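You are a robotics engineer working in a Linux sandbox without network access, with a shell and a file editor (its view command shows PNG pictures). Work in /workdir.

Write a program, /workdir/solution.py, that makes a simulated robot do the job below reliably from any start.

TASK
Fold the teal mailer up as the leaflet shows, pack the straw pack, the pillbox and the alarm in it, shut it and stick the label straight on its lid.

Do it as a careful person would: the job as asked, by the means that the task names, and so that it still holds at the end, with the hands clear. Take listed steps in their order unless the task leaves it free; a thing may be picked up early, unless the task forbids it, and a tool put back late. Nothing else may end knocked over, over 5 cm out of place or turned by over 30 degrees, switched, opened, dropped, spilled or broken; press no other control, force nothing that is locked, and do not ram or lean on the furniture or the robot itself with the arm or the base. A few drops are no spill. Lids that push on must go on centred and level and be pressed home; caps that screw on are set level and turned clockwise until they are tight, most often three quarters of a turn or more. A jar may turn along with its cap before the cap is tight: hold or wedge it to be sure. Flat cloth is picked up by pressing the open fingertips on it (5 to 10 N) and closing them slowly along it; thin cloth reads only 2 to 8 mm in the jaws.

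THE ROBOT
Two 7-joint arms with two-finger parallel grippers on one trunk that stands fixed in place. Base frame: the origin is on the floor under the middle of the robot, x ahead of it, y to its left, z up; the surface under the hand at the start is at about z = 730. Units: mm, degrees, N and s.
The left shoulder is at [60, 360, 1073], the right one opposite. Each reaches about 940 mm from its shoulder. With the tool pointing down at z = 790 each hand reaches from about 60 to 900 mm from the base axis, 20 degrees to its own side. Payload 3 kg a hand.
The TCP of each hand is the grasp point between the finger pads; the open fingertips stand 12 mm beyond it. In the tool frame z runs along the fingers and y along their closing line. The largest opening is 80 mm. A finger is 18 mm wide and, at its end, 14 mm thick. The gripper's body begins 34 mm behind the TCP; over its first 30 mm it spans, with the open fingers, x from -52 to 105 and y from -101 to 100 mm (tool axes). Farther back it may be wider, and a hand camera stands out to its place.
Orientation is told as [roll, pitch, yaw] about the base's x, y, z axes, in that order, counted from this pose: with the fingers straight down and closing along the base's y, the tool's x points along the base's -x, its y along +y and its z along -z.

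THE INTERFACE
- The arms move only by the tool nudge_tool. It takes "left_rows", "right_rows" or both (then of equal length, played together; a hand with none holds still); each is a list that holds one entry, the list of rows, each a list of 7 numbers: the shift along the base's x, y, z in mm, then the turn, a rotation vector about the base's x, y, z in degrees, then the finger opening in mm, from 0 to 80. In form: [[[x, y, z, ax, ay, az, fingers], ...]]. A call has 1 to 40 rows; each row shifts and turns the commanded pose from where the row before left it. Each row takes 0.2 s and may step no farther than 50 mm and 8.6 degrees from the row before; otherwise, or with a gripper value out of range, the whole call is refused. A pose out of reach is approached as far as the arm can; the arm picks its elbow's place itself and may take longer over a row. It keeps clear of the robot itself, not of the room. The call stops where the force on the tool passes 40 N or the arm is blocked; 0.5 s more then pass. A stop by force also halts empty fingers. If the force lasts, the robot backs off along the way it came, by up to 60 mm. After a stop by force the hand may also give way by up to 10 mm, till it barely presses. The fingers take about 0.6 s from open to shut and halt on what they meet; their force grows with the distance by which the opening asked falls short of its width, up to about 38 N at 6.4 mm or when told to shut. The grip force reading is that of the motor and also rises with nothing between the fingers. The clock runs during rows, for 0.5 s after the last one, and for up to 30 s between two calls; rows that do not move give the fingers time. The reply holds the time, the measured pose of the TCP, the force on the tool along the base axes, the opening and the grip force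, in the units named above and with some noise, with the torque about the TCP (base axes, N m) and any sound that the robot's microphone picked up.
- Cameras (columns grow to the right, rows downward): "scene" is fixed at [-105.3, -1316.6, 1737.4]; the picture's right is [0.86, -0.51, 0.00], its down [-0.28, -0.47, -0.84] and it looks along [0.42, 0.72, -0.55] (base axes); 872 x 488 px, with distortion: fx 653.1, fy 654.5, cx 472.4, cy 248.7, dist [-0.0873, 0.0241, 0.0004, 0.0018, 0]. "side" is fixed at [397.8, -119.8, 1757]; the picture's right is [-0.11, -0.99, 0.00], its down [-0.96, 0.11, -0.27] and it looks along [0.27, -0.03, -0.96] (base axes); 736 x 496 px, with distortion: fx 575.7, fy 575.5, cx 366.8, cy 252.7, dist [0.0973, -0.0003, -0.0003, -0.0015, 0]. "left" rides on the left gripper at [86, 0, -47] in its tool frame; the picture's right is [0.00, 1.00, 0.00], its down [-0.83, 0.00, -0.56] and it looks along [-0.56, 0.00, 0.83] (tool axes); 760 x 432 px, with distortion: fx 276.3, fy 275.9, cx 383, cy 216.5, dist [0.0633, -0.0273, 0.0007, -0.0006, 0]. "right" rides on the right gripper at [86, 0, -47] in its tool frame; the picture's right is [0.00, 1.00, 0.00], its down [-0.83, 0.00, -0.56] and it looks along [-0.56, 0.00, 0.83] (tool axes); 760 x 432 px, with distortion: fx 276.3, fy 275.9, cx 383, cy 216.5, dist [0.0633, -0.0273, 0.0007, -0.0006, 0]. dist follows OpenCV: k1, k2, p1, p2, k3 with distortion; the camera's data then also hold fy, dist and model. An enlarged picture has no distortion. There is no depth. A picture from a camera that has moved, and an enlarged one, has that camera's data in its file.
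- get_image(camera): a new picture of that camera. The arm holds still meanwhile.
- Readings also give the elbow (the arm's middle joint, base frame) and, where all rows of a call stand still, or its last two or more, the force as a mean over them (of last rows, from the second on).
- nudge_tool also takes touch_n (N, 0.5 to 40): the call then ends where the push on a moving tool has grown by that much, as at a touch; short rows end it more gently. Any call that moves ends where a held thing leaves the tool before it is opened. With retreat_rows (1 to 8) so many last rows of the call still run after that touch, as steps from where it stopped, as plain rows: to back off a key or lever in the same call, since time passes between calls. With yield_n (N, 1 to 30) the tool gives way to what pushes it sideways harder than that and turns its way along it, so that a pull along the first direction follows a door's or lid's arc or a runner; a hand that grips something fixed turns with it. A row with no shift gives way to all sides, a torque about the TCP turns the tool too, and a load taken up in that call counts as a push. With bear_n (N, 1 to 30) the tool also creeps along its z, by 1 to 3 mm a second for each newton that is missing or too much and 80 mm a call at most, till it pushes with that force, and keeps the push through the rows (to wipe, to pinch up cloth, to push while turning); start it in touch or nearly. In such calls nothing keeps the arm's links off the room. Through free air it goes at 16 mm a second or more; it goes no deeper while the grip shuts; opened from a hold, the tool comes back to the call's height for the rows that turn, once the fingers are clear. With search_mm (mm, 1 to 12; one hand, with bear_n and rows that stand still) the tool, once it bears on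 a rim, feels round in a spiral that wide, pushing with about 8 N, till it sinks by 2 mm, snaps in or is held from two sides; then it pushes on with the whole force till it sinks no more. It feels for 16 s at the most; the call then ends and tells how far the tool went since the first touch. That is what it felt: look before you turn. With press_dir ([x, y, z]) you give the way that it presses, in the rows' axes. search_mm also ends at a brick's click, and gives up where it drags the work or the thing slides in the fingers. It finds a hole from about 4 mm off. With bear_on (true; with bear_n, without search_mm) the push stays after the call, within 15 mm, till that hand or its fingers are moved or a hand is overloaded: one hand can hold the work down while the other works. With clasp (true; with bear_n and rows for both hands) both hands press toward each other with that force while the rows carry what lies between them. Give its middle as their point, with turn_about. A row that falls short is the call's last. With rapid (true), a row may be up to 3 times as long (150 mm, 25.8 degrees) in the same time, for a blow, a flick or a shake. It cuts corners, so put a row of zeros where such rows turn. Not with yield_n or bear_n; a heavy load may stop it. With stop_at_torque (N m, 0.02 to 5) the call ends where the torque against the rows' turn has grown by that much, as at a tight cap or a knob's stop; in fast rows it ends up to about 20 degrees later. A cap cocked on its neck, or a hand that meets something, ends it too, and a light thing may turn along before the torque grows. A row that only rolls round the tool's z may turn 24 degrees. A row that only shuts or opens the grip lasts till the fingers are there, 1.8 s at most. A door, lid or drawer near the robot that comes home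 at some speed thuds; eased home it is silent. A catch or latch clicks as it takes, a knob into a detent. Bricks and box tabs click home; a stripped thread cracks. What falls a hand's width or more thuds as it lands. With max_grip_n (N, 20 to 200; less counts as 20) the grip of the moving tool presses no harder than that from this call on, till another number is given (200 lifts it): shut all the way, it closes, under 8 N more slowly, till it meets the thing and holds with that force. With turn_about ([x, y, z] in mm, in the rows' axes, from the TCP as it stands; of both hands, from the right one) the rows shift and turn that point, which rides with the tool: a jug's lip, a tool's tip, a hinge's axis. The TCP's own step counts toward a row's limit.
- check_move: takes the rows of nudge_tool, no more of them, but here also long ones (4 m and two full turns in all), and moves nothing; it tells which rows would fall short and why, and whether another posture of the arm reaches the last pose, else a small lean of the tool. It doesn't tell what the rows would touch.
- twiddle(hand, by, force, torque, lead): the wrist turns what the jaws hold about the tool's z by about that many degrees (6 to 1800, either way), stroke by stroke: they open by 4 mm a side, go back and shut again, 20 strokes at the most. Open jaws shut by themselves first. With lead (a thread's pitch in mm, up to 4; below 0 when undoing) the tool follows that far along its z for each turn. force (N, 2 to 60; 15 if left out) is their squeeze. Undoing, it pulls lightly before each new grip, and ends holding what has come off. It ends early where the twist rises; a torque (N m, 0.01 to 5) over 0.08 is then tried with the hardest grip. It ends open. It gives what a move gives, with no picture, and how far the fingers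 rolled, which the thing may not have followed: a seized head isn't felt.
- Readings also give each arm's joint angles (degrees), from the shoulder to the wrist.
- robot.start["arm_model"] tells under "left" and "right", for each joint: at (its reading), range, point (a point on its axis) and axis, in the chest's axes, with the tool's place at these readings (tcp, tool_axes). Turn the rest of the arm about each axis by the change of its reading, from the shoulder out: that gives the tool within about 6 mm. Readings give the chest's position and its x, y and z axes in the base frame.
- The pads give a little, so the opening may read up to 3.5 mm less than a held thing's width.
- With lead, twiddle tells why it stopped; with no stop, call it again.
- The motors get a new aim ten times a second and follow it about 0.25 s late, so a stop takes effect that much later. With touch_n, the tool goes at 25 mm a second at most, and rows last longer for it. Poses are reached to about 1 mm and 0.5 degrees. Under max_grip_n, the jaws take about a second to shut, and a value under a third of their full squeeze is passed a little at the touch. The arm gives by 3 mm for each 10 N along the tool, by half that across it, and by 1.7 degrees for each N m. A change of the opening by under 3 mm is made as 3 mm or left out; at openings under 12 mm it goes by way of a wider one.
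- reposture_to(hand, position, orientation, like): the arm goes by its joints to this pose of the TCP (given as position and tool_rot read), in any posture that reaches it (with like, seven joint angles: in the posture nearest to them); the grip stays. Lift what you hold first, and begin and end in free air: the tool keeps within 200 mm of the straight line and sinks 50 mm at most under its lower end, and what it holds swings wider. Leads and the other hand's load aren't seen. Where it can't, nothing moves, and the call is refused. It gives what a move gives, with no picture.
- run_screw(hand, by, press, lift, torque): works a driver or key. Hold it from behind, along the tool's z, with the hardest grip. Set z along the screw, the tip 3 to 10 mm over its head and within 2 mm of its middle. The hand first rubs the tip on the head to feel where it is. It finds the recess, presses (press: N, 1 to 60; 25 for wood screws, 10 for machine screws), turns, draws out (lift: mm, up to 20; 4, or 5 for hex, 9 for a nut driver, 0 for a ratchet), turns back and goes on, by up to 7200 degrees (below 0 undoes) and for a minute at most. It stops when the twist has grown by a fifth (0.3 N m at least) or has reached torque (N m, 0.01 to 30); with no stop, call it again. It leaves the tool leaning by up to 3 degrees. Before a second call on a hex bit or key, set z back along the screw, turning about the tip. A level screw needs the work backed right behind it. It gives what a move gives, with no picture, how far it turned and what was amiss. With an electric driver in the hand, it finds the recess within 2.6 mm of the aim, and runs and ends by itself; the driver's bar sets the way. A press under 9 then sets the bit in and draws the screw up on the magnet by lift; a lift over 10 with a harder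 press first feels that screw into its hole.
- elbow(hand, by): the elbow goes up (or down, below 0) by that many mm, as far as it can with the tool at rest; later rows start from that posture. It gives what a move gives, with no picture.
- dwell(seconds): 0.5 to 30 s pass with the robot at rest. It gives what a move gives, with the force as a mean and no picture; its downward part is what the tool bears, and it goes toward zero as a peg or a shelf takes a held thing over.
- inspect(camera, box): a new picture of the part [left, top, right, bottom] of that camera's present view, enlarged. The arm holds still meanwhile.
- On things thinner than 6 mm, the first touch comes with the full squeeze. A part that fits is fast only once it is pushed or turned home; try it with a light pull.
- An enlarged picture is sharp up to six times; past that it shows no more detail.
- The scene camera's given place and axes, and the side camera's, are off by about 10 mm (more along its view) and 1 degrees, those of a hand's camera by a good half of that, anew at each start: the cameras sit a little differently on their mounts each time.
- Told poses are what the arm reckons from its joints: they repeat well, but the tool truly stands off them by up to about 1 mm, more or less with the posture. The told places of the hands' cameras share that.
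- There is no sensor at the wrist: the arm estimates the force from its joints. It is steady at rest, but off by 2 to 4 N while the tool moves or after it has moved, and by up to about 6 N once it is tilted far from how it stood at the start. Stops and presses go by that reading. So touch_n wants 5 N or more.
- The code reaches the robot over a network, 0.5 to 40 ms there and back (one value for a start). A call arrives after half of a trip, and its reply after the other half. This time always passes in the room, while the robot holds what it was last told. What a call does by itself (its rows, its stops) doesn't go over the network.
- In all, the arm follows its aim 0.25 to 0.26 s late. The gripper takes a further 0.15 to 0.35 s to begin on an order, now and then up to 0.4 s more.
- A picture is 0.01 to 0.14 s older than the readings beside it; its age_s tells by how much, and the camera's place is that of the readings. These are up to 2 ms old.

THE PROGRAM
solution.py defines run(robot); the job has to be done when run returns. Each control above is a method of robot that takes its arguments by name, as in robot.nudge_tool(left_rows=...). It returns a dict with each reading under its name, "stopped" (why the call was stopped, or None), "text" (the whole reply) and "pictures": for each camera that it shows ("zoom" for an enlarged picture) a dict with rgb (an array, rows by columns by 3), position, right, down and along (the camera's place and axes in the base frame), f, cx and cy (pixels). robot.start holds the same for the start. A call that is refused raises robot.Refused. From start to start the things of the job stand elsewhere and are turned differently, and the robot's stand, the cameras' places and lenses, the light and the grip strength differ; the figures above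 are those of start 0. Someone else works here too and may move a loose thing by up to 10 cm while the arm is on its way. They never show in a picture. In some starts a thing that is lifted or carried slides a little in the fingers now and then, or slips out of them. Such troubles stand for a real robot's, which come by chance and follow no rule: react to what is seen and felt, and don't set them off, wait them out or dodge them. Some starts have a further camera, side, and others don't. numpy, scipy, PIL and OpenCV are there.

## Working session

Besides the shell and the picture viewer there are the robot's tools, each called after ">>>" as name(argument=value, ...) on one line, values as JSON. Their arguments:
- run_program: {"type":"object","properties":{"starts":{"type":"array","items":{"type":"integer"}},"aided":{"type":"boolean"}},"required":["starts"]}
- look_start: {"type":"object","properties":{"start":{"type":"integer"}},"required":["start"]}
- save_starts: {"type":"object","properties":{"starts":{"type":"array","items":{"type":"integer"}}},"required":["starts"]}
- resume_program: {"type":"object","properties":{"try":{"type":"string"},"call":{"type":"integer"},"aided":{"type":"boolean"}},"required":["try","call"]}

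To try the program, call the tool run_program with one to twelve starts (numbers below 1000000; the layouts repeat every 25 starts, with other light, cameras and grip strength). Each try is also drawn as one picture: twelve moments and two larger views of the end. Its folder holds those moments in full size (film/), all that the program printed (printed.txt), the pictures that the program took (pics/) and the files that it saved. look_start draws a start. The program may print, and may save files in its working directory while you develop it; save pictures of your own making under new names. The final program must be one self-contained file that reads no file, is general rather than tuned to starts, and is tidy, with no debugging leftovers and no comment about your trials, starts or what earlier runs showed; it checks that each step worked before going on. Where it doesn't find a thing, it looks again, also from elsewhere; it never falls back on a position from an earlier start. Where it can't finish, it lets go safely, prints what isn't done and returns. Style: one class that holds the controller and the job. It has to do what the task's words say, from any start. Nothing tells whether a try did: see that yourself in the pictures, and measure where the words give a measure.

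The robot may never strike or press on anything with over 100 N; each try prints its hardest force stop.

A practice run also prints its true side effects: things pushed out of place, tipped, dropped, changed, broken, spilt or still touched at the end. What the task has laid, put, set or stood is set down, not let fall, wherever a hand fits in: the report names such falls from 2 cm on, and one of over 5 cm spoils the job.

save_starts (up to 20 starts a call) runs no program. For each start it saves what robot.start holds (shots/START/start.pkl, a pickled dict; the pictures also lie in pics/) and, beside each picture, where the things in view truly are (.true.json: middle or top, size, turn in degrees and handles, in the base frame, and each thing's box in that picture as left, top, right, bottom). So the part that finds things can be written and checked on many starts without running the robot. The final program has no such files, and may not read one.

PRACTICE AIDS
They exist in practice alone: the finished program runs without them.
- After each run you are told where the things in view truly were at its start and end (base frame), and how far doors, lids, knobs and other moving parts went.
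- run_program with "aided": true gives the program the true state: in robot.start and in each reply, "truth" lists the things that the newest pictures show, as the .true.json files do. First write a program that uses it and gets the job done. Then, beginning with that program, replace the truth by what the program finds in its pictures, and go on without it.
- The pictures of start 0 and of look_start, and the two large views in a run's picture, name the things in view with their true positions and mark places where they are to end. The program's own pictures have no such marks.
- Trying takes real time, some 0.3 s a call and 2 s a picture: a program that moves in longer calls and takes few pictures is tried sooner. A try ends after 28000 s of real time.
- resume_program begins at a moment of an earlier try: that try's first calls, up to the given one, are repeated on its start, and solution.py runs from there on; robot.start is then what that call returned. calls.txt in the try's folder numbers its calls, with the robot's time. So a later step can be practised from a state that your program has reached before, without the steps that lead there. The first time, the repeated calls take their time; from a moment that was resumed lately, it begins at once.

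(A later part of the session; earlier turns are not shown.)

>>> run_program(starts=[2021,2048,2051,2078,2105,2132,2158,2184,2211,2237,2263,2292])

```text
start 2021: the program ran to its end; ended at 1153 s after 544 calls; force stops 0; side effects: none; picture: runs/101_start2021/film.png
truly, at the start (base frame, mm): teal mailer middle [473.0, -53.0, 731.0], turned -96.0 degrees; straw pack middle [715.0, 138.0, 738.0], turned 120.0 degrees; teal mailer inside top [477.0, -54.0, 733.0], turned -96.0 degrees; pillbox middle [817.0, 346.0, 738.0], turned 18.0 degrees; alarm middle [646.0, 298.0, 737.0], turned 99.0 degrees; label middle [705.0, -344.0, 805.0], turned -72.0 degrees; teal mailer left inner wall middle [495.0, 140.0, 731.0], turned to -0.0 degrees (shut 90.0, open 0.0); teal mailer right back ear middle [542.0, -174.0, 731.0], turned to 0.0 degrees (shut 90.0, open 0.0); teal mailer left wall top middle [491.0, 106.0, 731.0], turned to -0.0 degrees (shut 90.0, open 0.0); teal mailer right lid wing middle [625.0, -176.0, 731.0], turned to 0.0 degrees (shut 90.0, open 0.0); teal mailer right wall top middle [455.0, -212.0, 731.0], turned to -0.0 degrees (shut 90.0, open 0.0); teal mailer right inner wall middle [452.0, -246.0, 731.0], turned to -0.0 degrees (shut 90.0, open 0.0); teal mailer right outer wall middle [459.0, -177.0, 731.0], turned to -0.0 degrees (shut 90.0, open 0.0); teal mailer left outer wall middle [487.0, 71.0, 731.0], turned to -0.0 degrees (shut 90.0, open 0.0); teal mailer left back ear middle [567.0, 50.0, 731.0], turned to 0.0 degrees (shut 90.0, open 0.0); label feeder middle [745.0, -330.0, 767.0], turned -72.0 degrees
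truly, at the end (base frame, mm): teal mailer middle [477.0, 1.0, 731.0], turned -89.0 degrees; straw pack middle [482.0, 1.0, 741.0], turned 91.0 degrees; teal mailer inside top [481.0, 2.0, 733.0], turned -89.0 degrees; pillbox middle [480.0, 6.0, 757.0], turned 92.0 degrees; alarm middle [477.0, 4.0, 772.0], turned 91.0 degrees; label middle [480.0, -20.0, 794.0], turned -88.0 degrees; teal mailer left wall top middle [474.0, 92.0, 794.0], turned to 91.7 degrees (shut 90.0, open 0.0); teal mailer right wall top middle [479.0, -89.0, 794.0], turned to 93.3 degrees (shut 90.0, open 0.0); teal mailer right lid wing middle [480.0, -79.0, 769.0], turned to 93.2 degrees (shut 90.0, open 0.0); teal mailer left lid wing middle [476.0, 81.0, 769.0], turned to 95.9 degrees (shut 90.0, open 0.0); teal mailer left outer wall middle [474.0, 95.0, 763.0], turned to 89.6 degrees (shut 90.0, open 0.0); teal mailer right outer wall middle [479.0, -92.0, 763.0], turned to 89.6 degrees (shut 90.0, open 0.0); teal mailer left inner wall middle [474.0, 88.0, 764.0], turned to 87.6 degrees (shut 90.0, open 0.0); teal mailer right inner wall middle [479.0, -85.0, 763.0], turned to 86.0 degrees (shut 90.0, open 0.0); teal mailer right front ear middle [450.0, -89.0, 762.0], turned to 89.4 degrees (shut 90.0, open 0.0); teal mailer left back ear middle [503.0, 92.0, 761.0], turned to 89.5 degrees (shut 90.0, open 0.0)
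truly, parts that move: teal mailer left inner wall turns from 90 (shut) to 0 (open) degrees: -0 at the start, -0 to 109.9 on the way, 87.6 at the end; teal mailer right back ear turns from 90 (shut) to 0 (open) degrees: 0 at the start, -9.4 to 151.2 on the way, 89.5 at the end; teal mailer left wall top turns from 90 (shut) to 0 (open) degrees: -0 at the start, -0 to 97.9 on the way, 91.7 at the end; teal mailer right lid wing turns from 90 (shut) to 0 (open) degrees: 0 at the start, -1.4 to 157.6 on the way, 93.2 at the end; teal mailer right wall top turns from 90 (shut) to 0 (open) degrees: -0 at the start, -0 to 93.7 on the way, 93.3 at the end; teal mailer right inner wall turns from 90 (shut) to 0 (open) degrees: -0 at the start, -0 to 114.3 on the way, 86 at the end; teal mailer right outer wall turns from 90 (shut) to 0 (open) degrees: -0 at the start, -0.1 to 90.4 on the way, 89.6 at the end; teal mailer left outer wall turns from 90 (shut) to 0 (open) degrees: -0 at the start, -0.1 to 90.4 on the way, 89.6 at the end
The mailer is folded, packed, shut and labelled.

start 2048: the program ran to its end; ended at 433 s after 215 calls; force stops 5, the hardest at 40 N; side effects: none; picture: runs/101_start2048/film.png
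truly, at the start (base frame, mm): teal mailer middle [439.0, -27.0, 731.0], turned -69.0 degrees; straw pack middle [528.0, 374.0, 738.0], turned -150.0 degrees; teal mailer inside top [442.0, -25.0, 733.0], turned -69.0 degrees; pillbox middle [619.0, 284.0, 738.0], turned 9.0 degrees; alarm middle [478.0, 250.0, 737.0], turned -132.0 degrees; label middle [483.0, -383.0, 805.0], turned -64.0 degrees; teal mailer right lid wing middle [630.0, -65.0, 731.0], turned to 0.0 degrees (shut 90.0, open 0.0); teal mailer left lid wing middle [554.0, 131.0, 731.0], turned to 0.0 degrees (shut 90.0, open 0.0); teal mailer right back ear middle [555.0, -102.0, 731.0], turned to 0.0 degrees (shut 90.0, open 0.0); leaflet middle [862.0, 19.0, 863.0], turned -84.0 degrees; teal mailer lid middle [592.0, 33.0, 731.0], turned to -0.0 degrees (shut 90.0, open 0.0); teal mailer left back ear middle [474.0, 108.0, 731.0], turned to 0.0 degrees (shut 90.0, open 0.0); teal mailer right wall top middle [496.0, -176.0, 731.0], turned to -0.0 degrees (shut 90.0, open 0.0); teal mailer right outer wall middle [484.0, -143.0, 731.0], turned to -0.0 degrees (shut 90.0, open 0.0); teal mailer right inner wall middle [508.0, -207.0, 731.0], turned to -0.0 degrees (shut 90.0, open 0.0); teal mailer back wall middle [516.0, 3.0, 731.0], turned to -0.0 degrees (shut 90.0, open 0.0)
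truly, at the end (base frame, mm): teal mailer middle [482.0, -1.0, 732.0], turned -90.0 degrees; straw pack middle [543.0, 410.0, 738.0], turned -90.0 degrees; teal mailer inside top [486.0, -1.0, 733.0], turned -90.0 degrees; pillbox middle [619.0, 284.0, 738.0], turned 9.0 degrees; alarm middle [633.0, 389.0, 737.0], turned -91.0 degrees; label middle [483.0, -383.0, 805.0], turned -64.0 degrees; teal mailer right lid wing middle [557.0, -107.0, 841.0], turned to 1.0 degrees (shut 90.0, open 0.0); teal mailer left lid wing middle [559.0, 104.0, 841.0], turned to 0.2 degrees (shut 90.0, open 0.0); teal mailer tuck flap middle [580.0, -2.0, 916.0], turned to -0.0 degrees (shut 90.0, open 0.0); teal mailer lid middle [559.0, -1.0, 842.0], turned to -5.0 degrees (shut 90.0, open 0.0); teal mailer left front ear middle [425.0, 112.0, 761.0], turned to -9.1 degrees (shut 90.0, open 0.0); teal mailer right front ear middle [423.0, -113.0, 761.0], turned to -9.1 degrees (shut 90.0, open 0.0); teal mailer right back ear middle [542.0, -113.0, 760.0], turned to -10.6 degrees (shut 90.0, open 0.0); teal mailer left back ear middle [544.0, 111.0, 760.0], turned to -10.6 degrees (shut 90.0, open 0.0); teal mailer right inner wall middle [480.0, -195.0, 733.0], turned to 1.1 degrees (shut 90.0, open 0.0); teal mailer left inner wall middle [484.0, 193.0, 732.0], turned to -0.0 degrees (shut 90.0, open 0.0)
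truly, parts that move: teal mailer right lid wing turns from 90 (shut) to 0 (open) degrees: 0 at the start, 0 to 1 on the way, 1 at the end; teal mailer left lid wing turns from 90 (shut) to 0 (open) degrees: 0 at the start, -1.9 to 0.9 on the way, 0.2 at the end; teal mailer right back ear turns from 90 (shut) to 0 (open) degrees: 0 at the start, -10.6 to 0.6 on the way, -10.6 at the end; teal mailer lid turns from 90 (shut) to 0 (open) degrees: -0 at the start, -100.8 to 24.6 on the way, -5 at the end; teal mailer left back ear turns from 90 (shut) to 0 (open) degrees: 0 at the start, -24.2 to 0.1 on the way, -10.6 at the end; teal mailer right wall top turns from 90 (shut) to 0 (open) degrees: -0 at the start, -0 to 1.1 on the way, 1.1 at the end; teal mailer right outer wall turns from 90 (shut) to 0 (open) degrees: -0 at the start, -0.1 to 5 on the way, 0 at the end; teal mailer right inner wall turns from 90 (shut) to 0 (open) degrees: -0 at the start, -0 to 1.2 on the way, 1.1 at the end
Interrupted: stopped in row 11 (right hand): the force on the tool passed its limit at 40 N (the readings are from after the stop); the commanded pose is now the measured one
Interrupted: stopped in row 11 (right hand): the force on the tool passed its limit at 40 N (the readings are from after the stop); the commanded pose is now the measured one
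Interrupted: stopped in row 11 (right hand): the force on the tool passed its limit at 40 N (the readings are from after the stop); the commanded pose is now the measured one
Interrupted: stopped in row 11 (right hand): the force on the tool passed its limit at 40 N (the readings are from after the stop); the commanded pose is now the measured one
Interrupted: stopped in row 11 (right hand): the force on the tool passed its limit at 40 N (the readings are from after the stop); the commanded pose is now the measured one
Gave up (no success in 5 tries). Not done: fold in the right back ear; fold in the right front ear; fold in the left back ear; fold in the left front ear; roll the right side over; roll the left side over; fold the tuck flap; fold the right wing; fold the left wing; pack the straw pack; pack the pillbox; pack the alarm; raise the lid; shut the lid; stick the label on; smooth the label down.

start 2051: the program ran to its end; ended at 1217 s after 565 calls; force stops 0; side effects: none; picture: runs/101_start2051/film.png
truly, at the start (base frame, mm): teal mailer middle [587.0, 11.0, 731.0], turned -77.0 degrees; straw pack middle [718.0, 434.0, 738.0], turned -97.0 degrees; teal mailer inside top [591.0, 12.0, 733.0], turned -77.0 degrees; pillbox middle [807.0, 318.0, 738.0], turned 124.0 degrees; alarm middle [572.0, 371.0, 737.0], turned -153.0 degrees; label middle [725.0, -372.0, 805.0], turned -102.0 degrees; teal mailer right wall top middle [622.0, -145.0, 731.0], turned to -0.0 degrees (shut 90.0, open 0.0); teal mailer right outer wall middle [614.0, -111.0, 731.0], turned to -0.0 degrees (shut 90.0, open 0.0); teal mailer right inner wall middle [629.0, -178.0, 731.0], turned to -0.0 degrees (shut 90.0, open 0.0); teal mailer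 right back ear middle [691.0, -80.0, 731.0], turned to 0.0 degrees (shut 90.0, open 0.0); teal mailer right front ear middle [532.0, -116.0, 731.0], turned to -0.0 degrees (shut 90.0, open 0.0); teal mailer right lid wing middle [770.0, -55.0, 731.0], turned to 0.0 degrees (shut 90.0, open 0.0); teal mailer back wall middle [668.0, 30.0, 731.0], turned to -0.0 degrees (shut 90.0, open 0.0); teal mailer front wall middle [506.0, -7.0, 731.0], turned to 0.0 degrees (shut 90.0, open 0.0); teal mailer left inner wall middle [544.0, 200.0, 731.0], turned to -0.0 degrees (shut 90.0, open 0.0); teal mailer lid middle [747.0, 48.0, 731.0], turned to -0.0 degrees (shut 90.0, open 0.0)
truly, at the end (base frame, mm): teal mailer middle [479.0, -4.0, 731.0], turned -90.0 degrees; straw pack middle [484.0, -5.0, 741.0], turned -91.0 degrees; teal mailer inside top [483.0, -4.0, 733.0], turned -90.0 degrees; pillbox middle [483.0, -3.0, 757.0], turned 89.0 degrees; alarm middle [482.0, -13.0, 772.0], turned -91.0 degrees; label middle [481.0, -27.0, 794.0], turned -91.0 degrees; teal mailer right wall top middle [478.0, -95.0, 794.0], turned to 94.4 degrees (shut 90.0, open 0.0); teal mailer left wall top middle [479.0, 86.0, 794.0], turned to 91.7 degrees (shut 90.0, open 0.0); teal mailer right lid wing middle [480.0, -85.0, 769.0], turned to 92.6 degrees (shut 90.0, open 0.0); teal mailer right outer wall middle [478.0, -98.0, 763.0], turned to 89.6 degrees (shut 90.0, open 0.0); teal mailer left lid wing middle [481.0, 76.0, 769.0], turned to 94.7 degrees (shut 90.0, open 0.0); teal mailer left outer wall middle [479.0, 89.0, 763.0], turned to 89.6 degrees (shut 90.0, open 0.0); teal mailer right inner wall middle [478.0, -91.0, 763.0], turned to 84.9 degrees (shut 90.0, open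 0.0); teal mailer left inner wall middle [479.0, 82.0, 764.0], turned to 87.6 degrees (shut 90.0, open 0.0); teal mailer left front ear middle [450.0, 86.0, 762.0], turned to 89.4 degrees (shut 90.0, open 0.0); teal mailer left back ear middle [508.0, 85.0, 761.0], turned to 89.5 degrees (shut 90.0, open 0.0)
truly, parts that move: teal mailer right wall top turns from 90 (shut) to 0 (open) degrees: -0 at the start, -0 to 94.6 on the way, 94.4 at the end; teal mailer right outer wall turns from 90 (shut) to 0 (open) degrees: -0 at the start, -0.1 to 90.4 on the way, 89.6 at the end; teal mailer right inner wall turns from 90 (shut) to 0 (open) degrees: -0 at the start, -0 to 117 on the way, 84.9 at the end; teal mailer right back ear turns from 90 (shut) to 0 (open) degrees: 0 at the start, -7.1 to 151.6 on the way, 89.5 at the end; teal mailer right front ear turns from 90 (shut) to 0 (open) degrees: -0 at the start, -24 to 151.5 on the way, 89.4 at the end; teal mailer right lid wing turns from 90 (shut) to 0 (open) degrees: 0 at the start, -1.4 to 158.1 on the way, 92.6 at the end; teal mailer back wall turns from 90 (shut) to 0 (open) degrees: -0 at the start, -0 to 144.5 on the way, 91.1 at the end; teal mailer front wall turns from 90 (shut) to 0 (open) degrees: 0 at the start, 0 to 145.1 on the way, 89.3 at the end
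The mailer is folded, packed, shut and labelled.

start 2078: the program ran to its end; ended at 1216 s after 557 calls; force stops 0; side effects: none; picture: runs/101_start2078/film.png
truly, at the start (base frame, mm): teal mailer middle [505.0, 33.0, 731.0], turned -71.0 degrees; straw pack middle [687.0, 451.0, 738.0], turned -169.0 degrees; teal mailer inside top [508.0, 34.0, 733.0], turned -71.0 degrees; pillbox middle [558.0, 292.0, 738.0], turned -87.0 degrees; alarm middle [725.0, 298.0, 737.0], turned 0.0 degrees; label middle [669.0, -275.0, 805.0], turned -93.0 degrees; teal mailer right wall top middle [557.0, -118.0, 731.0], turned to -0.0 degrees (shut 90.0, open 0.0); teal mailer right inner wall middle [569.0, -150.0, 731.0], turned to -0.0 degrees (shut 90.0, open 0.0); teal mailer right front ear middle [465.0, -100.0, 731.0], turned to -0.0 degrees (shut 90.0, open 0.0); teal mailer right outer wall middle [546.0, -85.0, 731.0], turned to -0.0 degrees (shut 90.0, open 0.0); teal mailer right back ear middle [619.0, -46.0, 731.0], turned to 0.0 degrees (shut 90.0, open 0.0); teal mailer front wall middle [427.0, 6.0, 731.0], turned to 0.0 degrees (shut 90.0, open 0.0); label feeder middle [712.0, -277.0, 767.0], turned -93.0 degrees; teal mailer left inner wall middle [441.0, 216.0, 731.0], turned to -0.0 degrees (shut 90.0, open 0.0); teal mailer back wall middle [583.0, 60.0, 731.0], turned to -0.0 degrees (shut 90.0, open 0.0); teal mailer right lid wing middle [694.0, -12.0, 731.0], turned to 0.0 degrees (shut 90.0, open 0.0)
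truly, at the end (base frame, mm): teal mailer middle [497.0, 37.0, 731.0], turned -91.0 degrees; straw pack middle [502.0, 38.0, 741.0], turned -91.0 degrees; teal mailer inside top [501.0, 37.0, 733.0], turned -91.0 degrees; pillbox middle [502.0, 37.0, 757.0], turned -91.0 degrees; alarm middle [499.0, 40.0, 772.0], turned 88.0 degrees; label middle [499.0, 15.0, 794.0], turned -90.0 degrees; teal mailer right wall top middle [496.0, -53.0, 794.0], turned to 93.3 degrees (shut 90.0, open 0.0); teal mailer left wall top middle [498.0, 127.0, 795.0], turned to 90.4 degrees (shut 90.0, open 0.0); teal mailer right lid wing middle [497.0, -43.0, 769.0], turned to 94.5 degrees (shut 90.0, open 0.0); teal mailer right outer wall middle [496.0, -57.0, 763.0], turned to 89.6 degrees (shut 90.0, open 0.0); teal mailer left lid wing middle [499.0, 117.0, 769.0], turned to 94.0 degrees (shut 90.0, open 0.0); teal mailer left outer wall middle [498.0, 130.0, 763.0], turned to 89.6 degrees (shut 90.0, open 0.0); teal mailer right inner wall middle [496.0, -50.0, 763.0], turned to 86.0 degrees (shut 90.0, open 0.0); teal mailer left inner wall middle [498.0, 123.0, 764.0], turned to 89.0 degrees (shut 90.0, open 0.0); teal mailer right front ear middle [467.0, -53.0, 762.0], turned to 89.4 degrees (shut 90.0, open 0.0); teal mailer right back ear middle [524.0, -54.0, 761.0], turned to 89.5 degrees (shut 90.0, open 0.0)
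truly, parts that move: teal mailer right wall top turns from 90 (shut) to 0 (open) degrees: -0 at the start, -0 to 93.8 on the way, 93.3 at the end; teal mailer right inner wall turns from 90 (shut) to 0 (open) degrees: -0 at the start, -0 to 118.4 on the way, 86 at the end; teal mailer right front ear turns from 90 (shut) to 0 (open) degrees: -0 at the start, -22.5 to 155.2 on the way, 89.4 at the end; teal mailer right outer wall turns from 90 (shut) to 0 (open) degrees: -0 at the start, -0.1 to 90.5 on the way, 89.6 at the end; teal mailer right back ear turns from 90 (shut) to 0 (open) degrees: 0 at the start, -10.6 to 149.1 on the way, 89.5 at the end; teal mailer front wall turns from 90 (shut) to 0 (open) degrees: 0 at the start, 0 to 144.6 on the way, 89.3 at the end; teal mailer left inner wall turns from 90 (shut) to 0 (open) degrees: -0 at the start, -0 to 107.4 on the way, 89 at the end; teal mailer back wall turns from 90 (shut) to 0 (open) degrees: -0 at the start, -0 to 146.5 on the way, 91.1 at the end
The mailer is folded, packed, shut and labelled.

start 2105: the program ran to its end; ended at 1224 s after 565 calls; force stops 0; side effects: none; picture: runs/101_start2105/film.png
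truly, at the start (base frame, mm): teal mailer middle [583.0, 80.0, 731.0], turned -106.0 degrees; straw pack middle [879.0, 338.0, 738.0], turned -15.0 degrees; teal mailer inside top [587.0, 79.0, 733.0], turned -106.0 degrees; pillbox middle [749.0, 490.0, 738.0], turned -140.0 degrees; alarm middle [636.0, 408.0, 737.0], turned 0.0 degrees; label middle [660.0, -339.0, 805.0], turned -106.0 degrees; teal mailer right front ear middle [474.0, -7.0, 731.0], turned to -0.0 degrees (shut 90.0, open 0.0); teal mailer right wall top middle [540.0, -74.0, 731.0], turned to -0.0 degrees (shut 90.0, open 0.0); teal mailer right inner wall middle [531.0, -107.0, 731.0], turned to -0.0 degrees (shut 90.0, open 0.0); teal mailer right outer wall middle [549.0, -41.0, 731.0], turned to -0.0 degrees (shut 90.0, open 0.0); teal mailer right back ear middle [631.0, -50.0, 731.0], turned to 0.0 degrees (shut 90.0, open 0.0); teal mailer front wall middle [503.0, 102.0, 731.0], turned to 0.0 degrees (shut 90.0, open 0.0); teal mailer back wall middle [663.0, 58.0, 731.0], turned to -0.0 degrees (shut 90.0, open 0.0); teal mailer right lid wing middle [713.0, -65.0, 731.0], turned to 0.0 degrees (shut 90.0, open 0.0); teal mailer left front ear middle [534.0, 210.0, 731.0], turned to -0.0 degrees (shut 90.0, open 0.0); teal mailer left inner wall middle [635.0, 267.0, 731.0], turned to -0.0 degrees (shut 90.0, open 0.0)
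truly, at the end (base frame, mm): teal mailer middle [479.0, -3.0, 731.0], turned -91.0 degrees; straw pack middle [484.0, -1.0, 741.0], turned 89.0 degrees; teal mailer inside top [483.0, -3.0, 733.0], turned -91.0 degrees; pillbox middle [483.0, 0.0, 757.0], turned -91.0 degrees; alarm middle [481.0, 2.0, 772.0], turned 88.0 degrees; label middle [482.0, -24.0, 794.0], turned -90.0 degrees; teal mailer right wall top middle [478.0, -93.0, 794.0], turned to 92.9 degrees (shut 90.0, open 0.0); teal mailer left wall top middle [480.0, 88.0, 794.0], turned to 91.0 degrees (shut 90.0, open 0.0); teal mailer right lid wing middle [479.0, -83.0, 769.0], turned to 94.2 degrees (shut 90.0, open 0.0); teal mailer right outer wall middle [478.0, -96.0, 763.0], turned to 89.6 degrees (shut 90.0, open 0.0); teal mailer left lid wing middle [482.0, 78.0, 769.0], turned to 94.1 degrees (shut 90.0, open 0.0); teal mailer left outer wall middle [480.0, 91.0, 763.0], turned to 89.6 degrees (shut 90.0, open 0.0); teal mailer right inner wall middle [478.0, -89.0, 764.0], turned to 86.5 degrees (shut 90.0, open 0.0); teal mailer left inner wall middle [480.0, 84.0, 764.0], turned to 88.4 degrees (shut 90.0, open 0.0); teal mailer right front ear middle [449.0, -92.0, 762.0], turned to 89.5 degrees (shut 90.0, open 0.0); teal mailer left front ear middle [451.0, 88.0, 762.0], turned to 89.4 degrees (shut 90.0, open 0.0)
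truly, parts that move: teal mailer right front ear turns from 90 (shut) to 0 (open) degrees: -0 at the start, -22.1 to 154.8 on the way, 89.5 at the end; teal mailer right wall top turns from 90 (shut) to 0 (open) degrees: -0 at the start, -0 to 93.2 on the way, 92.9 at the end; teal mailer right inner wall turns from 90 (shut) to 0 (open) degrees: -0 at the start, -0 to 117.7 on the way, 86.5 at the end; teal mailer right outer wall turns from 90 (shut) to 0 (open) degrees: -0 at the start, -0.1 to 90.4 on the way, 89.6 at the end; teal mailer right back ear turns from 90 (shut) to 0 (open) degrees: 0 at the start, -10 to 151.3 on the way, 89.5 at the end; teal mailer front wall turns from 90 (shut) to 0 (open) degrees: 0 at the start, -0.1 to 144.4 on the way, 89.3 at the end; teal mailer back wall turns from 90 (shut) to 0 (open) degrees: -0 at the start, -0 to 146.2 on the way, 91.1 at the end; teal mailer right lid wing turns from 90 (shut) to 0 (open) degrees: 0 at the start, -1.4 to 158.5 on the way, 94.2 at the end
The mailer is folded, packed, shut and labelled.

start 2132: the program ran to its end; ended at 1273 s after 586 calls; force stops 0; side effects: none; picture: runs/101_start2132/film.png
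truly, at the start (base frame, mm): teal mailer middle [451.0, -75.0, 731.0], turned -94.0 degrees; straw pack middle [593.0, 173.0, 738.0], turned -101.0 degrees; teal mailer inside top [455.0, -75.0, 733.0], turned -94.0 degrees; pillbox middle [715.0, 296.0, 738.0], turned 106.0 degrees; alarm middle [525.0, 284.0, 737.0], turned -1.0 degrees; label middle [631.0, -442.0, 805.0], turned -120.0 degrees; teal mailer right lid wing middle [608.0, -192.0, 731.0], turned to 0.0 degrees (shut 90.0, open 0.0); teal mailer right back ear middle [525.0, -193.0, 731.0], turned to 0.0 degrees (shut 90.0, open 0.0); teal mailer lid middle [615.0, -87.0, 731.0], turned to -0.0 degrees (shut 90.0, open 0.0); teal mailer tuck flap middle [693.0, -92.0, 731.0], turned to -0.0 degrees (shut 90.0, open 0.0); teal mailer back wall middle [534.0, -81.0, 731.0], turned to -0.0 degrees (shut 90.0, open 0.0); teal mailer right outer wall middle [442.0, -200.0, 731.0], turned to -0.0 degrees (shut 90.0, open 0.0); teal mailer right wall top middle [440.0, -235.0, 731.0], turned to -0.0 degrees (shut 90.0, open 0.0); teal mailer left inner wall middle [465.0, 118.0, 731.0], turned to -0.0 degrees (shut 90.0, open 0.0); label feeder middle [668.0, -463.0, 767.0], turned -120.0 degrees; teal mailer right inner wall middle [438.0, -268.0, 731.0], turned to -0.0 degrees (shut 90.0, open 0.0)
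truly, at the end (base frame, mm): teal mailer middle [461.0, -1.0, 731.0], turned -90.0 degrees; straw pack middle [466.0, 0.0, 741.0], turned -90.0 degrees; teal mailer inside top [465.0, -1.0, 733.0], turned -90.0 degrees; pillbox middle [466.0, -1.0, 757.0], turned 91.0 degrees; alarm middle [463.0, 1.0, 772.0], turned -91.0 degrees; label middle [462.0, -21.0, 794.0], turned -88.0 degrees; teal mailer left wall top middle [460.0, 89.0, 794.0], turned to 90.8 degrees (shut 90.0, open 0.0); teal mailer right wall top middle [461.0, -92.0, 794.0], turned to 93.6 degrees (shut 90.0, open 0.0); teal mailer right lid wing middle [462.0, -82.0, 769.0], turned to 93.2 degrees (shut 90.0, open 0.0); teal mailer left lid wing middle [462.0, 79.0, 769.0], turned to 94.4 degrees (shut 90.0, open 0.0); teal mailer left outer wall middle [460.0, 92.0, 763.0], turned to 89.6 degrees (shut 90.0, open 0.0); teal mailer right outer wall middle [461.0, -95.0, 763.0], turned to 89.6 degrees (shut 90.0, open 0.0); teal mailer left inner wall middle [460.0, 85.0, 764.0], turned to 88.5 degrees (shut 90.0, open 0.0); teal mailer right inner wall middle [461.0, -88.0, 763.0], turned to 85.7 degrees (shut 90.0, open 0.0); teal mailer right front ear middle [432.0, -92.0, 762.0], turned to 89.4 degrees (shut 90.0, open 0.0); teal mailer left front ear middle [431.0, 89.0, 762.0], turned to 89.4 degrees (shut 90.0, open 0.0)
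truly, parts that move: teal mailer right lid wing turns from 90 (shut) to 0 (open) degrees: 0 at the start, 0 to 158.4 on the way, 93.2 at the end; teal mailer right back ear turns from 90 (shut) to 0 (open) degrees: 0 at the start, -9.8 to 148.9 on the way, 89.5 at the end; teal mailer lid turns from 90 (shut) to 0 (open) degrees: -0 at the start, -100.3 to 91.5 on the way, 91.5 at the end; teal mailer tuck flap turns from 90 (shut) to 0 (open) degrees: -0 at the start, -0.4 to 117.9 on the way, 88.1 at the end; teal mailer back wall turns from 90 (shut) to 0 (open) degrees: -0 at the start, -0 to 146.1 on the way, 91.1 at the end; teal mailer right outer wall turns from 90 (shut) to 0 (open) degrees: -0 at the start, -0.1 to 90.4 on the way, 89.6 at the end; teal mailer right wall top turns from 90 (shut) to 0 (open) degrees: -0 at the start, -0 to 94 on the way, 93.6 at the end; teal mailer left inner wall turns from 90 (shut) to 0 (open) degrees: -0 at the start, -0 to 103 on the way, 88.5 at the end
The mailer is folded, packed, shut and labelled.

start 2158: the program ran to its end; ended at 1186 s after 563 calls; force stops 0; side effects: none; picture: runs/101_start2158/film.png
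truly, at the start (base frame, mm): teal mailer middle [585.0, -21.0, 731.0], turned -127.0 degrees; straw pack middle [843.0, 367.0, 738.0], turned 17.0 degrees; teal mailer inside top [588.0, -24.0, 733.0], turned -127.0 degrees; pillbox middle [678.0, 228.0, 738.0], turned -9.0 degrees; alarm middle [682.0, 307.0, 737.0], turned 148.0 degrees; label middle [738.0, -353.0, 805.0], turned -72.0 degrees; teal mailer right outer wall middle [510.0, -121.0, 731.0], turned to -0.0 degrees (shut 90.0, open 0.0); teal mailer right wall top middle [489.0, -149.0, 731.0], turned to -0.0 degrees (shut 90.0, open 0.0); teal mailer right back ear middle [582.0, -160.0, 731.0], turned to 0.0 degrees (shut 90.0, open 0.0); teal mailer right inner wall middle [468.0, -176.0, 731.0], turned to -0.0 degrees (shut 90.0, open 0.0); teal mailer right front ear middle [452.0, -62.0, 731.0], turned to -0.0 degrees (shut 90.0, open 0.0); teal mailer back wall middle [651.0, -71.0, 731.0], turned to -0.0 degrees (shut 90.0, open 0.0); teal mailer front wall middle [519.0, 29.0, 731.0], turned to 0.0 degrees (shut 90.0, open 0.0); teal mailer right lid wing middle [653.0, -204.0, 731.0], turned to 0.0 degrees (shut 90.0, open 0.0); teal mailer lid middle [716.0, -120.0, 731.0], turned to -0.0 degrees (shut 90.0, open 0.0); teal mailer left front ear middle [588.0, 118.0, 731.0], turned to -0.0 degrees (shut 90.0, open 0.0)
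truly, at the end (base frame, mm): teal mailer middle [501.0, 59.0, 731.0], turned -90.0 degrees; straw pack middle [506.0, 59.0, 741.0], turned 90.0 degrees; teal mailer inside top [505.0, 59.0, 733.0], turned -90.0 degrees; pillbox middle [504.0, 60.0, 757.0], turned -88.0 degrees; alarm middle [503.0, 67.0, 772.0], turned 91.0 degrees; label middle [503.0, 39.0, 794.0], turned -89.0 degrees; teal mailer right wall top middle [502.0, -31.0, 794.0], turned to 93.4 degrees (shut 90.0, open 0.0); teal mailer left wall top middle [500.0, 149.0, 794.0], turned to 90.7 degrees (shut 90.0, open 0.0); teal mailer right lid wing middle [504.0, -21.0, 769.0], turned to 93.3 degrees (shut 90.0, open 0.0); teal mailer right outer wall middle [502.0, -34.0, 763.0], turned to 89.6 degrees (shut 90.0, open 0.0); teal mailer left lid wing middle [502.0, 139.0, 769.0], turned to 94.7 degrees (shut 90.0, open 0.0); teal mailer left outer wall middle [500.0, 153.0, 763.0], turned to 89.6 degrees (shut 90.0, open 0.0); teal mailer right inner wall middle [502.0, -27.0, 763.0], turned to 85.9 degrees (shut 90.0, open 0.0); teal mailer left inner wall middle [501.0, 146.0, 764.0], turned to 88.6 degrees (shut 90.0, open 0.0); teal mailer right front ear middle [473.0, -31.0, 762.0], turned to 89.4 degrees (shut 90.0, open 0.0); teal mailer right back ear middle [530.0, -31.0, 761.0], turned to 89.5 degrees (shut 90.0, open 0.0)
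truly, parts that move: teal mailer right outer wall turns from 90 (shut) to 0 (open) degrees: -0 at the start, -0.1 to 90.5 on the way, 89.6 at the end; teal mailer right wall top turns from 90 (shut) to 0 (open) degrees: -0 at the start, -0 to 93.9 on the way, 93.4 at the end; teal mailer right back ear turns from 90 (shut) to 0 (open) degrees: 0 at the start, -9.6 to 152.2 on the way, 89.5 at the end; teal mailer right inner wall turns from 90 (shut) to 0 (open) degrees: -0 at the start, -0 to 115.3 on the way, 85.9 at the end; teal mailer right front ear turns from 90 (shut) to 0 (open) degrees: -0 at the start, -20.7 to 155.7 on the way, 89.4 at the end; teal mailer back wall turns from 90 (shut) to 0 (open) degrees: -0 at the start, -0 to 146 on the way, 91.1 at the end; teal mailer front wall turns from 90 (shut) to 0 (open) degrees: 0 at the start, 0 to 143.9 on the way, 89.3 at the end; teal mailer right lid wing turns from 90 (shut) to 0 (open) degrees: 0 at the start, -1.4 to 157.6 on the way, 93.3 at the end
The mailer is folded, packed, shut and labelled.

start 2184: the program ran to its end; ended at 1281 s after 602 calls; force stops 0; side effects: none; picture: runs/101_start2184/film.png
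truly, at the start (base frame, mm): teal mailer middle [492.0, -24.0, 731.0], turned -67.0 degrees; straw pack middle [633.0, 275.0, 738.0], turned 94.0 degrees; teal mailer inside top [496.0, -22.0, 733.0], turned -67.0 degrees; pillbox middle [470.0, 439.0, 738.0], turned -133.0 degrees; alarm middle [411.0, 276.0, 737.0], turned 27.0 degrees; label middle [570.0, -351.0, 805.0], turned -102.0 degrees; teal mailer left inner wall middle [416.0, 155.0, 731.0], turned to -0.0 degrees (shut 90.0, open 0.0); teal mailer left wall top middle [430.0, 123.0, 731.0], turned to -0.0 degrees (shut 90.0, open 0.0); teal mailer left back ear middle [523.0, 112.0, 731.0], turned to 0.0 degrees (shut 90.0, open 0.0); teal mailer left outer wall middle [443.0, 91.0, 731.0], turned to -0.0 degrees (shut 90.0, open 0.0); teal mailer left lid wing middle [602.0, 137.0, 731.0], turned to 0.0 degrees (shut 90.0, open 0.0); label feeder middle [612.0, -360.0, 767.0], turned -102.0 degrees; teal mailer right inner wall middle [568.0, -202.0, 731.0], turned to -0.0 degrees (shut 90.0, open 0.0); teal mailer right wall top middle [555.0, -171.0, 731.0], turned to -0.0 degrees (shut 90.0, open 0.0); teal mailer right back ear middle [611.0, -95.0, 731.0], turned to 0.0 degrees (shut 90.0, open 0.0); teal mailer right outer wall middle [541.0, -139.0, 731.0], turned to -0.0 degrees (shut 90.0, open 0.0)
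truly, at the end (base frame, mm): teal mailer middle [475.0, 1.0, 731.0], turned -87.0 degrees; straw pack middle [479.0, 2.0, 741.0], turned 92.0 degrees; teal mailer inside top [479.0, 1.0, 733.0], turned -87.0 degrees; pillbox middle [479.0, 0.0, 757.0], turned -87.0 degrees; label middle [478.0, -20.0, 794.0], turned -86.0 degrees; teal mailer right wall top middle [480.0, -89.0, 794.0], turned to 94.2 degrees (shut 90.0, open 0.0); teal mailer left wall top middle [471.0, 91.0, 795.0], turned to 90.4 degrees (shut 90.0, open 0.0); teal mailer right lid wing middle [481.0, -81.0, 769.0], turned to 90.3 degrees (shut 90.0, open 0.0); teal mailer left lid wing middle [473.0, 82.0, 769.0], turned to 93.9 degrees (shut 90.0, open 0.0); teal mailer right outer wall middle [480.0, -92.0, 763.0], turned to 89.6 degrees (shut 90.0, open 0.0); teal mailer left outer wall middle [471.0, 95.0, 763.0], turned to 89.6 degrees (shut 90.0, open 0.0); teal mailer left inner wall middle [471.0, 87.0, 764.0], turned to 88.9 degrees (shut 90.0, open 0.0); teal mailer right inner wall middle [479.0, -85.0, 763.0], turned to 85.2 degrees (shut 90.0, open 0.0); teal mailer right front ear middle [450.0, -90.0, 762.0], turned to 89.4 degrees (shut 90.0, open 0.0); teal mailer left back ear middle [500.0, 92.0, 761.0], turned to 89.5 degrees (shut 90.0, open 0.0); teal mailer left front ear middle [442.0, 90.0, 762.0], turned to 89.4 degrees (shut 90.0, open 0.0)
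truly, parts that move: teal mailer left inner wall turns from 90 (shut) to 0 (open) degrees: -0 at the start, -0 to 117.4 on the way, 88.9 at the end; teal mailer left wall top turns from 90 (shut) to 0 (open) degrees: -0 at the start, -0 to 94.4 on the way, 90.4 at the end; teal mailer left back ear turns from 90 (shut) to 0 (open) degrees: 0 at the start, -24.7 to 148.8 on the way, 89.5 at the end; teal mailer left outer wall turns from 90 (shut) to 0 (open) degrees: -0 at the start, -0.1 to 90.4 on the way, 89.6 at the end; teal mailer left lid wing turns from 90 (shut) to 0 (open) degrees: 0 at the start, -2.1 to 157.7 on the way, 93.9 at the end; teal mailer right inner wall turns from 90 (shut) to 0 (open) degrees: -0 at the start, -0 to 119 on the way, 85.2 at the end; teal mailer right wall top turns from 90 (shut) to 0 (open) degrees: -0 at the start, -0 to 94.4 on the way, 94.2 at the end; teal mailer right back ear turns from 90 (shut) to 0 (open) degrees: 0 at the start, -10.8 to 151.6 on the way, 89.5 at the end
The mailer is folded, packed, shut and labelled.

start 2211: the program ran to its end; ended at 1203 s after 559 calls; force stops 0; side effects: none; picture: runs/101_start2211/film.png
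truly, at the start (base frame, mm): teal mailer middle [584.0, -30.0, 731.0], turned -89.0 degrees; straw pack middle [722.0, 229.0, 738.0], turned 163.0 degrees; teal mailer inside top [588.0, -30.0, 733.0], turned -89.0 degrees; pillbox middle [552.0, 312.0, 738.0], turned 36.0 degrees; alarm middle [846.0, 254.0, 737.0], turned -127.0 degrees; label middle [789.0, -319.0, 805.0], turned -95.0 degrees; teal mailer right front ear middle [505.0, -144.0, 731.0], turned to -0.0 degrees (shut 90.0, open 0.0); teal mailer right outer wall middle [587.0, -155.0, 731.0], turned to -0.0 degrees (shut 90.0, open 0.0); teal mailer right wall top middle [587.0, -190.0, 731.0], turned to -0.0 degrees (shut 90.0, open 0.0); teal mailer front wall middle [502.0, -31.0, 731.0], turned to 0.0 degrees (shut 90.0, open 0.0); teal mailer right inner wall middle [588.0, -224.0, 731.0], turned to -0.0 degrees (shut 90.0, open 0.0); teal mailer right back ear middle [668.0, -141.0, 731.0], turned to 0.0 degrees (shut 90.0, open 0.0); teal mailer back wall middle [667.0, -28.0, 731.0], turned to -0.0 degrees (shut 90.0, open 0.0); teal mailer left front ear middle [501.0, 81.0, 731.0], turned to -0.0 degrees (shut 90.0, open 0.0); teal mailer right lid wing middle [751.0, -132.0, 731.0], turned to 0.0 degrees (shut 90.0, open 0.0); teal mailer left outer wall middle [582.0, 95.0, 731.0], turned to -0.0 degrees (shut 90.0, open 0.0)
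truly, at the end (base frame, mm): teal mailer middle [501.0, 58.0, 731.0], turned -90.0 degrees; straw pack middle [505.0, 58.0, 741.0], turned 90.0 degrees; teal mailer inside top [505.0, 58.0, 733.0], turned -90.0 degrees; pillbox middle [505.0, 58.0, 757.0], turned 90.0 degrees; alarm middle [503.0, 59.0, 772.0], turned -91.0 degrees; label middle [503.0, 37.0, 794.0], turned -91.0 degrees; teal mailer right wall top middle [502.0, -33.0, 794.0], turned to 93.3 degrees (shut 90.0, open 0.0); teal mailer left wall top middle [501.0, 148.0, 794.0], turned to 91.0 degrees (shut 90.0, open 0.0); teal mailer right lid wing middle [503.0, -23.0, 769.0], turned to 94.5 degrees (shut 90.0, open 0.0); teal mailer left lid wing middle [503.0, 138.0, 769.0], turned to 93.7 degrees (shut 90.0, open 0.0); teal mailer right outer wall middle [502.0, -36.0, 763.0], turned to 89.6 degrees (shut 90.0, open 0.0); teal mailer left outer wall middle [501.0, 151.0, 763.0], turned to 89.6 degrees (shut 90.0, open 0.0); teal mailer right inner wall middle [502.0, -29.0, 763.0], turned to 86.0 degrees (shut 90.0, open 0.0); teal mailer left inner wall middle [501.0, 144.0, 764.0], turned to 88.3 degrees (shut 90.0, open 0.0); teal mailer right front ear middle [472.0, -33.0, 762.0], turned to 89.4 degrees (shut 90.0, open 0.0); teal mailer left front ear middle [472.0, 148.0, 762.0], turned to 89.4 degrees (shut 90.0, open 0.0)
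truly, parts that move: teal mailer right front ear turns from 90 (shut) to 0 (open) degrees: -0 at the start, -16.5 to 152.9 on the way, 89.4 at the end; teal mailer right outer wall turns from 90 (shut) to 0 (open) degrees: -0 at the start, -0.1 to 90.4 on the way, 89.6 at the end; teal mailer right wall top turns from 90 (shut) to 0 (open) degrees: -0 at the start, -0 to 94 on the way, 93.3 at the end; teal mailer front wall turns from 90 (shut) to 0 (open) degrees: 0 at the start, 0 to 142.4 on the way, 89.4 at the end; teal mailer right inner wall turns from 90 (shut) to 0 (open) degrees: -0 at the start, -0 to 117.8 on the way, 86 at the end; teal mailer right back ear turns from 90 (shut) to 0 (open) degrees: 0 at the start, -8.7 to 148.9 on the way, 89.5 at the end; teal mailer back wall turns from 90 (shut) to 0 (open) degrees: -0 at the start, -0 to 145.5 on the way, 91 at the end; teal mailer left front ear turns from 90 (shut) to 0 (open) degrees: -0 at the start, -16.5 to 156 on the way, 89.4 at the end
The mailer is folded, packed, shut and labelled.

start 2237: the program ran to its end; ended at 1329 s after 632 calls; force stops 0; side effects: none; picture: runs/101_start2237/film.png
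truly, at the start (base frame, mm): teal mailer middle [661.0, -107.0, 731.0], turned 47.0 degrees; straw pack middle [502.0, 226.0, 738.0], turned 155.0 degrees; teal mailer inside top [658.0, -104.0, 733.0], turned 47.0 degrees; pillbox middle [757.0, 207.0, 738.0], turned 23.0 degrees; alarm middle [618.0, 281.0, 737.0], turned 10.0 degrees; label middle [573.0, -445.0, 805.0], turned -95.0 degrees; teal mailer left wall top middle [552.0, -224.0, 731.0], turned to -0.0 degrees (shut 90.0, open 0.0); teal mailer left inner wall middle [529.0, -248.0, 731.0], turned to -0.0 degrees (shut 90.0, open 0.0); teal mailer left outer wall middle [575.0, -198.0, 731.0], turned to -0.0 degrees (shut 90.0, open 0.0); teal mailer left front ear middle [644.0, -245.0, 731.0], turned to -0.0 degrees (shut 90.0, open 0.0); label feeder middle [616.0, -449.0, 767.0], turned -95.0 degrees; teal mailer right lid wing middle [612.0, 82.0, 731.0], turned to 0.0 degrees (shut 90.0, open 0.0); teal mailer left back ear middle [524.0, -133.0, 731.0], turned to 0.0 degrees (shut 90.0, open 0.0); teal mailer front wall middle [721.0, -163.0, 731.0], turned to 0.0 degrees (shut 90.0, open 0.0); teal mailer tuck flap middle [484.0, 58.0, 731.0], turned to -0.0 degrees (shut 90.0, open 0.0); teal mailer right back ear middle [678.0, 31.0, 731.0], turned to 0.0 degrees (shut 90.0, open 0.0)
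truly, at the end (base frame, mm): teal mailer middle [475.0, -3.0, 731.0], turned -89.0 degrees; straw pack middle [480.0, -2.0, 741.0], turned 91.0 degrees; teal mailer inside top [479.0, -3.0, 733.0], turned -89.0 degrees; pillbox middle [479.0, -3.0, 757.0], turned 91.0 degrees; alarm middle [479.0, -3.0, 772.0], turned 92.0 degrees; label middle [477.0, -24.0, 794.0], turned -89.0 degrees; teal mailer left wall top middle [474.0, 87.0, 794.0], turned to 90.8 degrees (shut 90.0, open 0.0); teal mailer right wall top middle [476.0, -93.0, 794.0], turned to 93.7 degrees (shut 90.0, open 0.0); teal mailer left lid wing middle [476.0, 77.0, 769.0], turned to 95.4 degrees (shut 90.0, open 0.0); teal mailer right lid wing middle [478.0, -84.0, 769.0], turned to 93.2 degrees (shut 90.0, open 0.0); teal mailer left outer wall middle [474.0, 90.0, 763.0], turned to 89.6 degrees (shut 90.0, open 0.0); teal mailer right outer wall middle [477.0, -97.0, 763.0], turned to 89.6 degrees (shut 90.0, open 0.0); teal mailer left inner wall middle [474.0, 83.0, 764.0], turned to 88.6 degrees (shut 90.0, open 0.0); teal mailer right inner wall middle [476.0, -90.0, 763.0], turned to 85.6 degrees (shut 90.0, open 0.0); teal mailer right front ear middle [447.0, -94.0, 762.0], turned to 89.4 degrees (shut 90.0, open 0.0); teal mailer left front ear middle [445.0, 87.0, 762.0], turned to 89.4 degrees (shut 90.0, open 0.0)
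truly, parts that move: teal mailer left wall top turns from 90 (shut) to 0 (open) degrees: -0 at the start, -0 to 97.7 on the way, 90.8 at the end; teal mailer left inner wall turns from 90 (shut) to 0 (open) degrees: -0 at the start, -0 to 105.6 on the way, 88.6 at the end; teal mailer left outer wall turns from 90 (shut) to 0 (open) degrees: -0 at the start, -0.5 to 90.4 on the way, 89.6 at the end; teal mailer left front ear turns from 90 (shut) to 0 (open) degrees: -0 at the start, -22.3 to 153 on the way, 89.4 at the end; teal mailer right lid wing turns from 90 (shut) to 0 (open) degrees: 0 at the start, -0.7 to 159.2 on the way, 93.2 at the end; teal mailer left back ear turns from 90 (shut) to 0 (open) degrees: 0 at the start, -23.9 to 150.3 on the way, 89.5 at the end; teal mailer front wall turns from 90 (shut) to 0 (open) degrees: 0 at the start, 0 to 144.5 on the way, 89.3 at the end; teal mailer tuck flap turns from 90 (shut) to 0 (open) degrees: -0 at the start, -0.1 to 118 on the way, 88.1 at the end
Interrupted: the item slipped out of the fingers
The mailer is folded, packed, shut and labelled.

start 2263: the program ran to its end; ended at 1209 s after 562 calls; force stops 0; side effects: none; picture: runs/101_start2263/film.png
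truly, at the start (base frame, mm): teal mailer middle [496.0, 11.0, 731.0], turned -124.0 degrees; straw pack middle [755.0, 403.0, 738.0], turned 114.0 degrees; teal mailer inside top [499.0, 9.0, 733.0], turned -124.0 degrees; pillbox middle [619.0, 270.0, 738.0], turned -148.0 degrees; alarm middle [588.0, 453.0, 737.0], turned -144.0 degrees; label middle [709.0, -368.0, 805.0], turned -95.0 degrees; teal mailer right outer wall middle [426.0, -92.0, 731.0], turned to -0.0 degrees (shut 90.0, open 0.0); teal mailer right front ear middle [365.0, -36.0, 731.0], turned to -0.0 degrees (shut 90.0, open 0.0); teal mailer right wall top middle [406.0, -121.0, 731.0], turned to -0.0 degrees (shut 90.0, open 0.0); teal mailer right inner wall middle [387.0, -149.0, 731.0], turned to -0.0 degrees (shut 90.0, open 0.0); teal mailer right back ear middle [500.0, -128.0, 731.0], turned to 0.0 degrees (shut 90.0, open 0.0); teal mailer front wall middle [428.0, 58.0, 731.0], turned to 0.0 degrees (shut 90.0, open 0.0); teal mailer back wall middle [565.0, -36.0, 731.0], turned to -0.0 degrees (shut 90.0, open 0.0); teal mailer right lid wing middle [573.0, -168.0, 731.0], turned to 0.0 degrees (shut 90.0, open 0.0); teal mailer left front ear middle [492.0, 150.0, 731.0], turned to -0.0 degrees (shut 90.0, open 0.0); teal mailer lid middle [632.0, -82.0, 731.0], turned to -0.0 degrees (shut 90.0, open 0.0)
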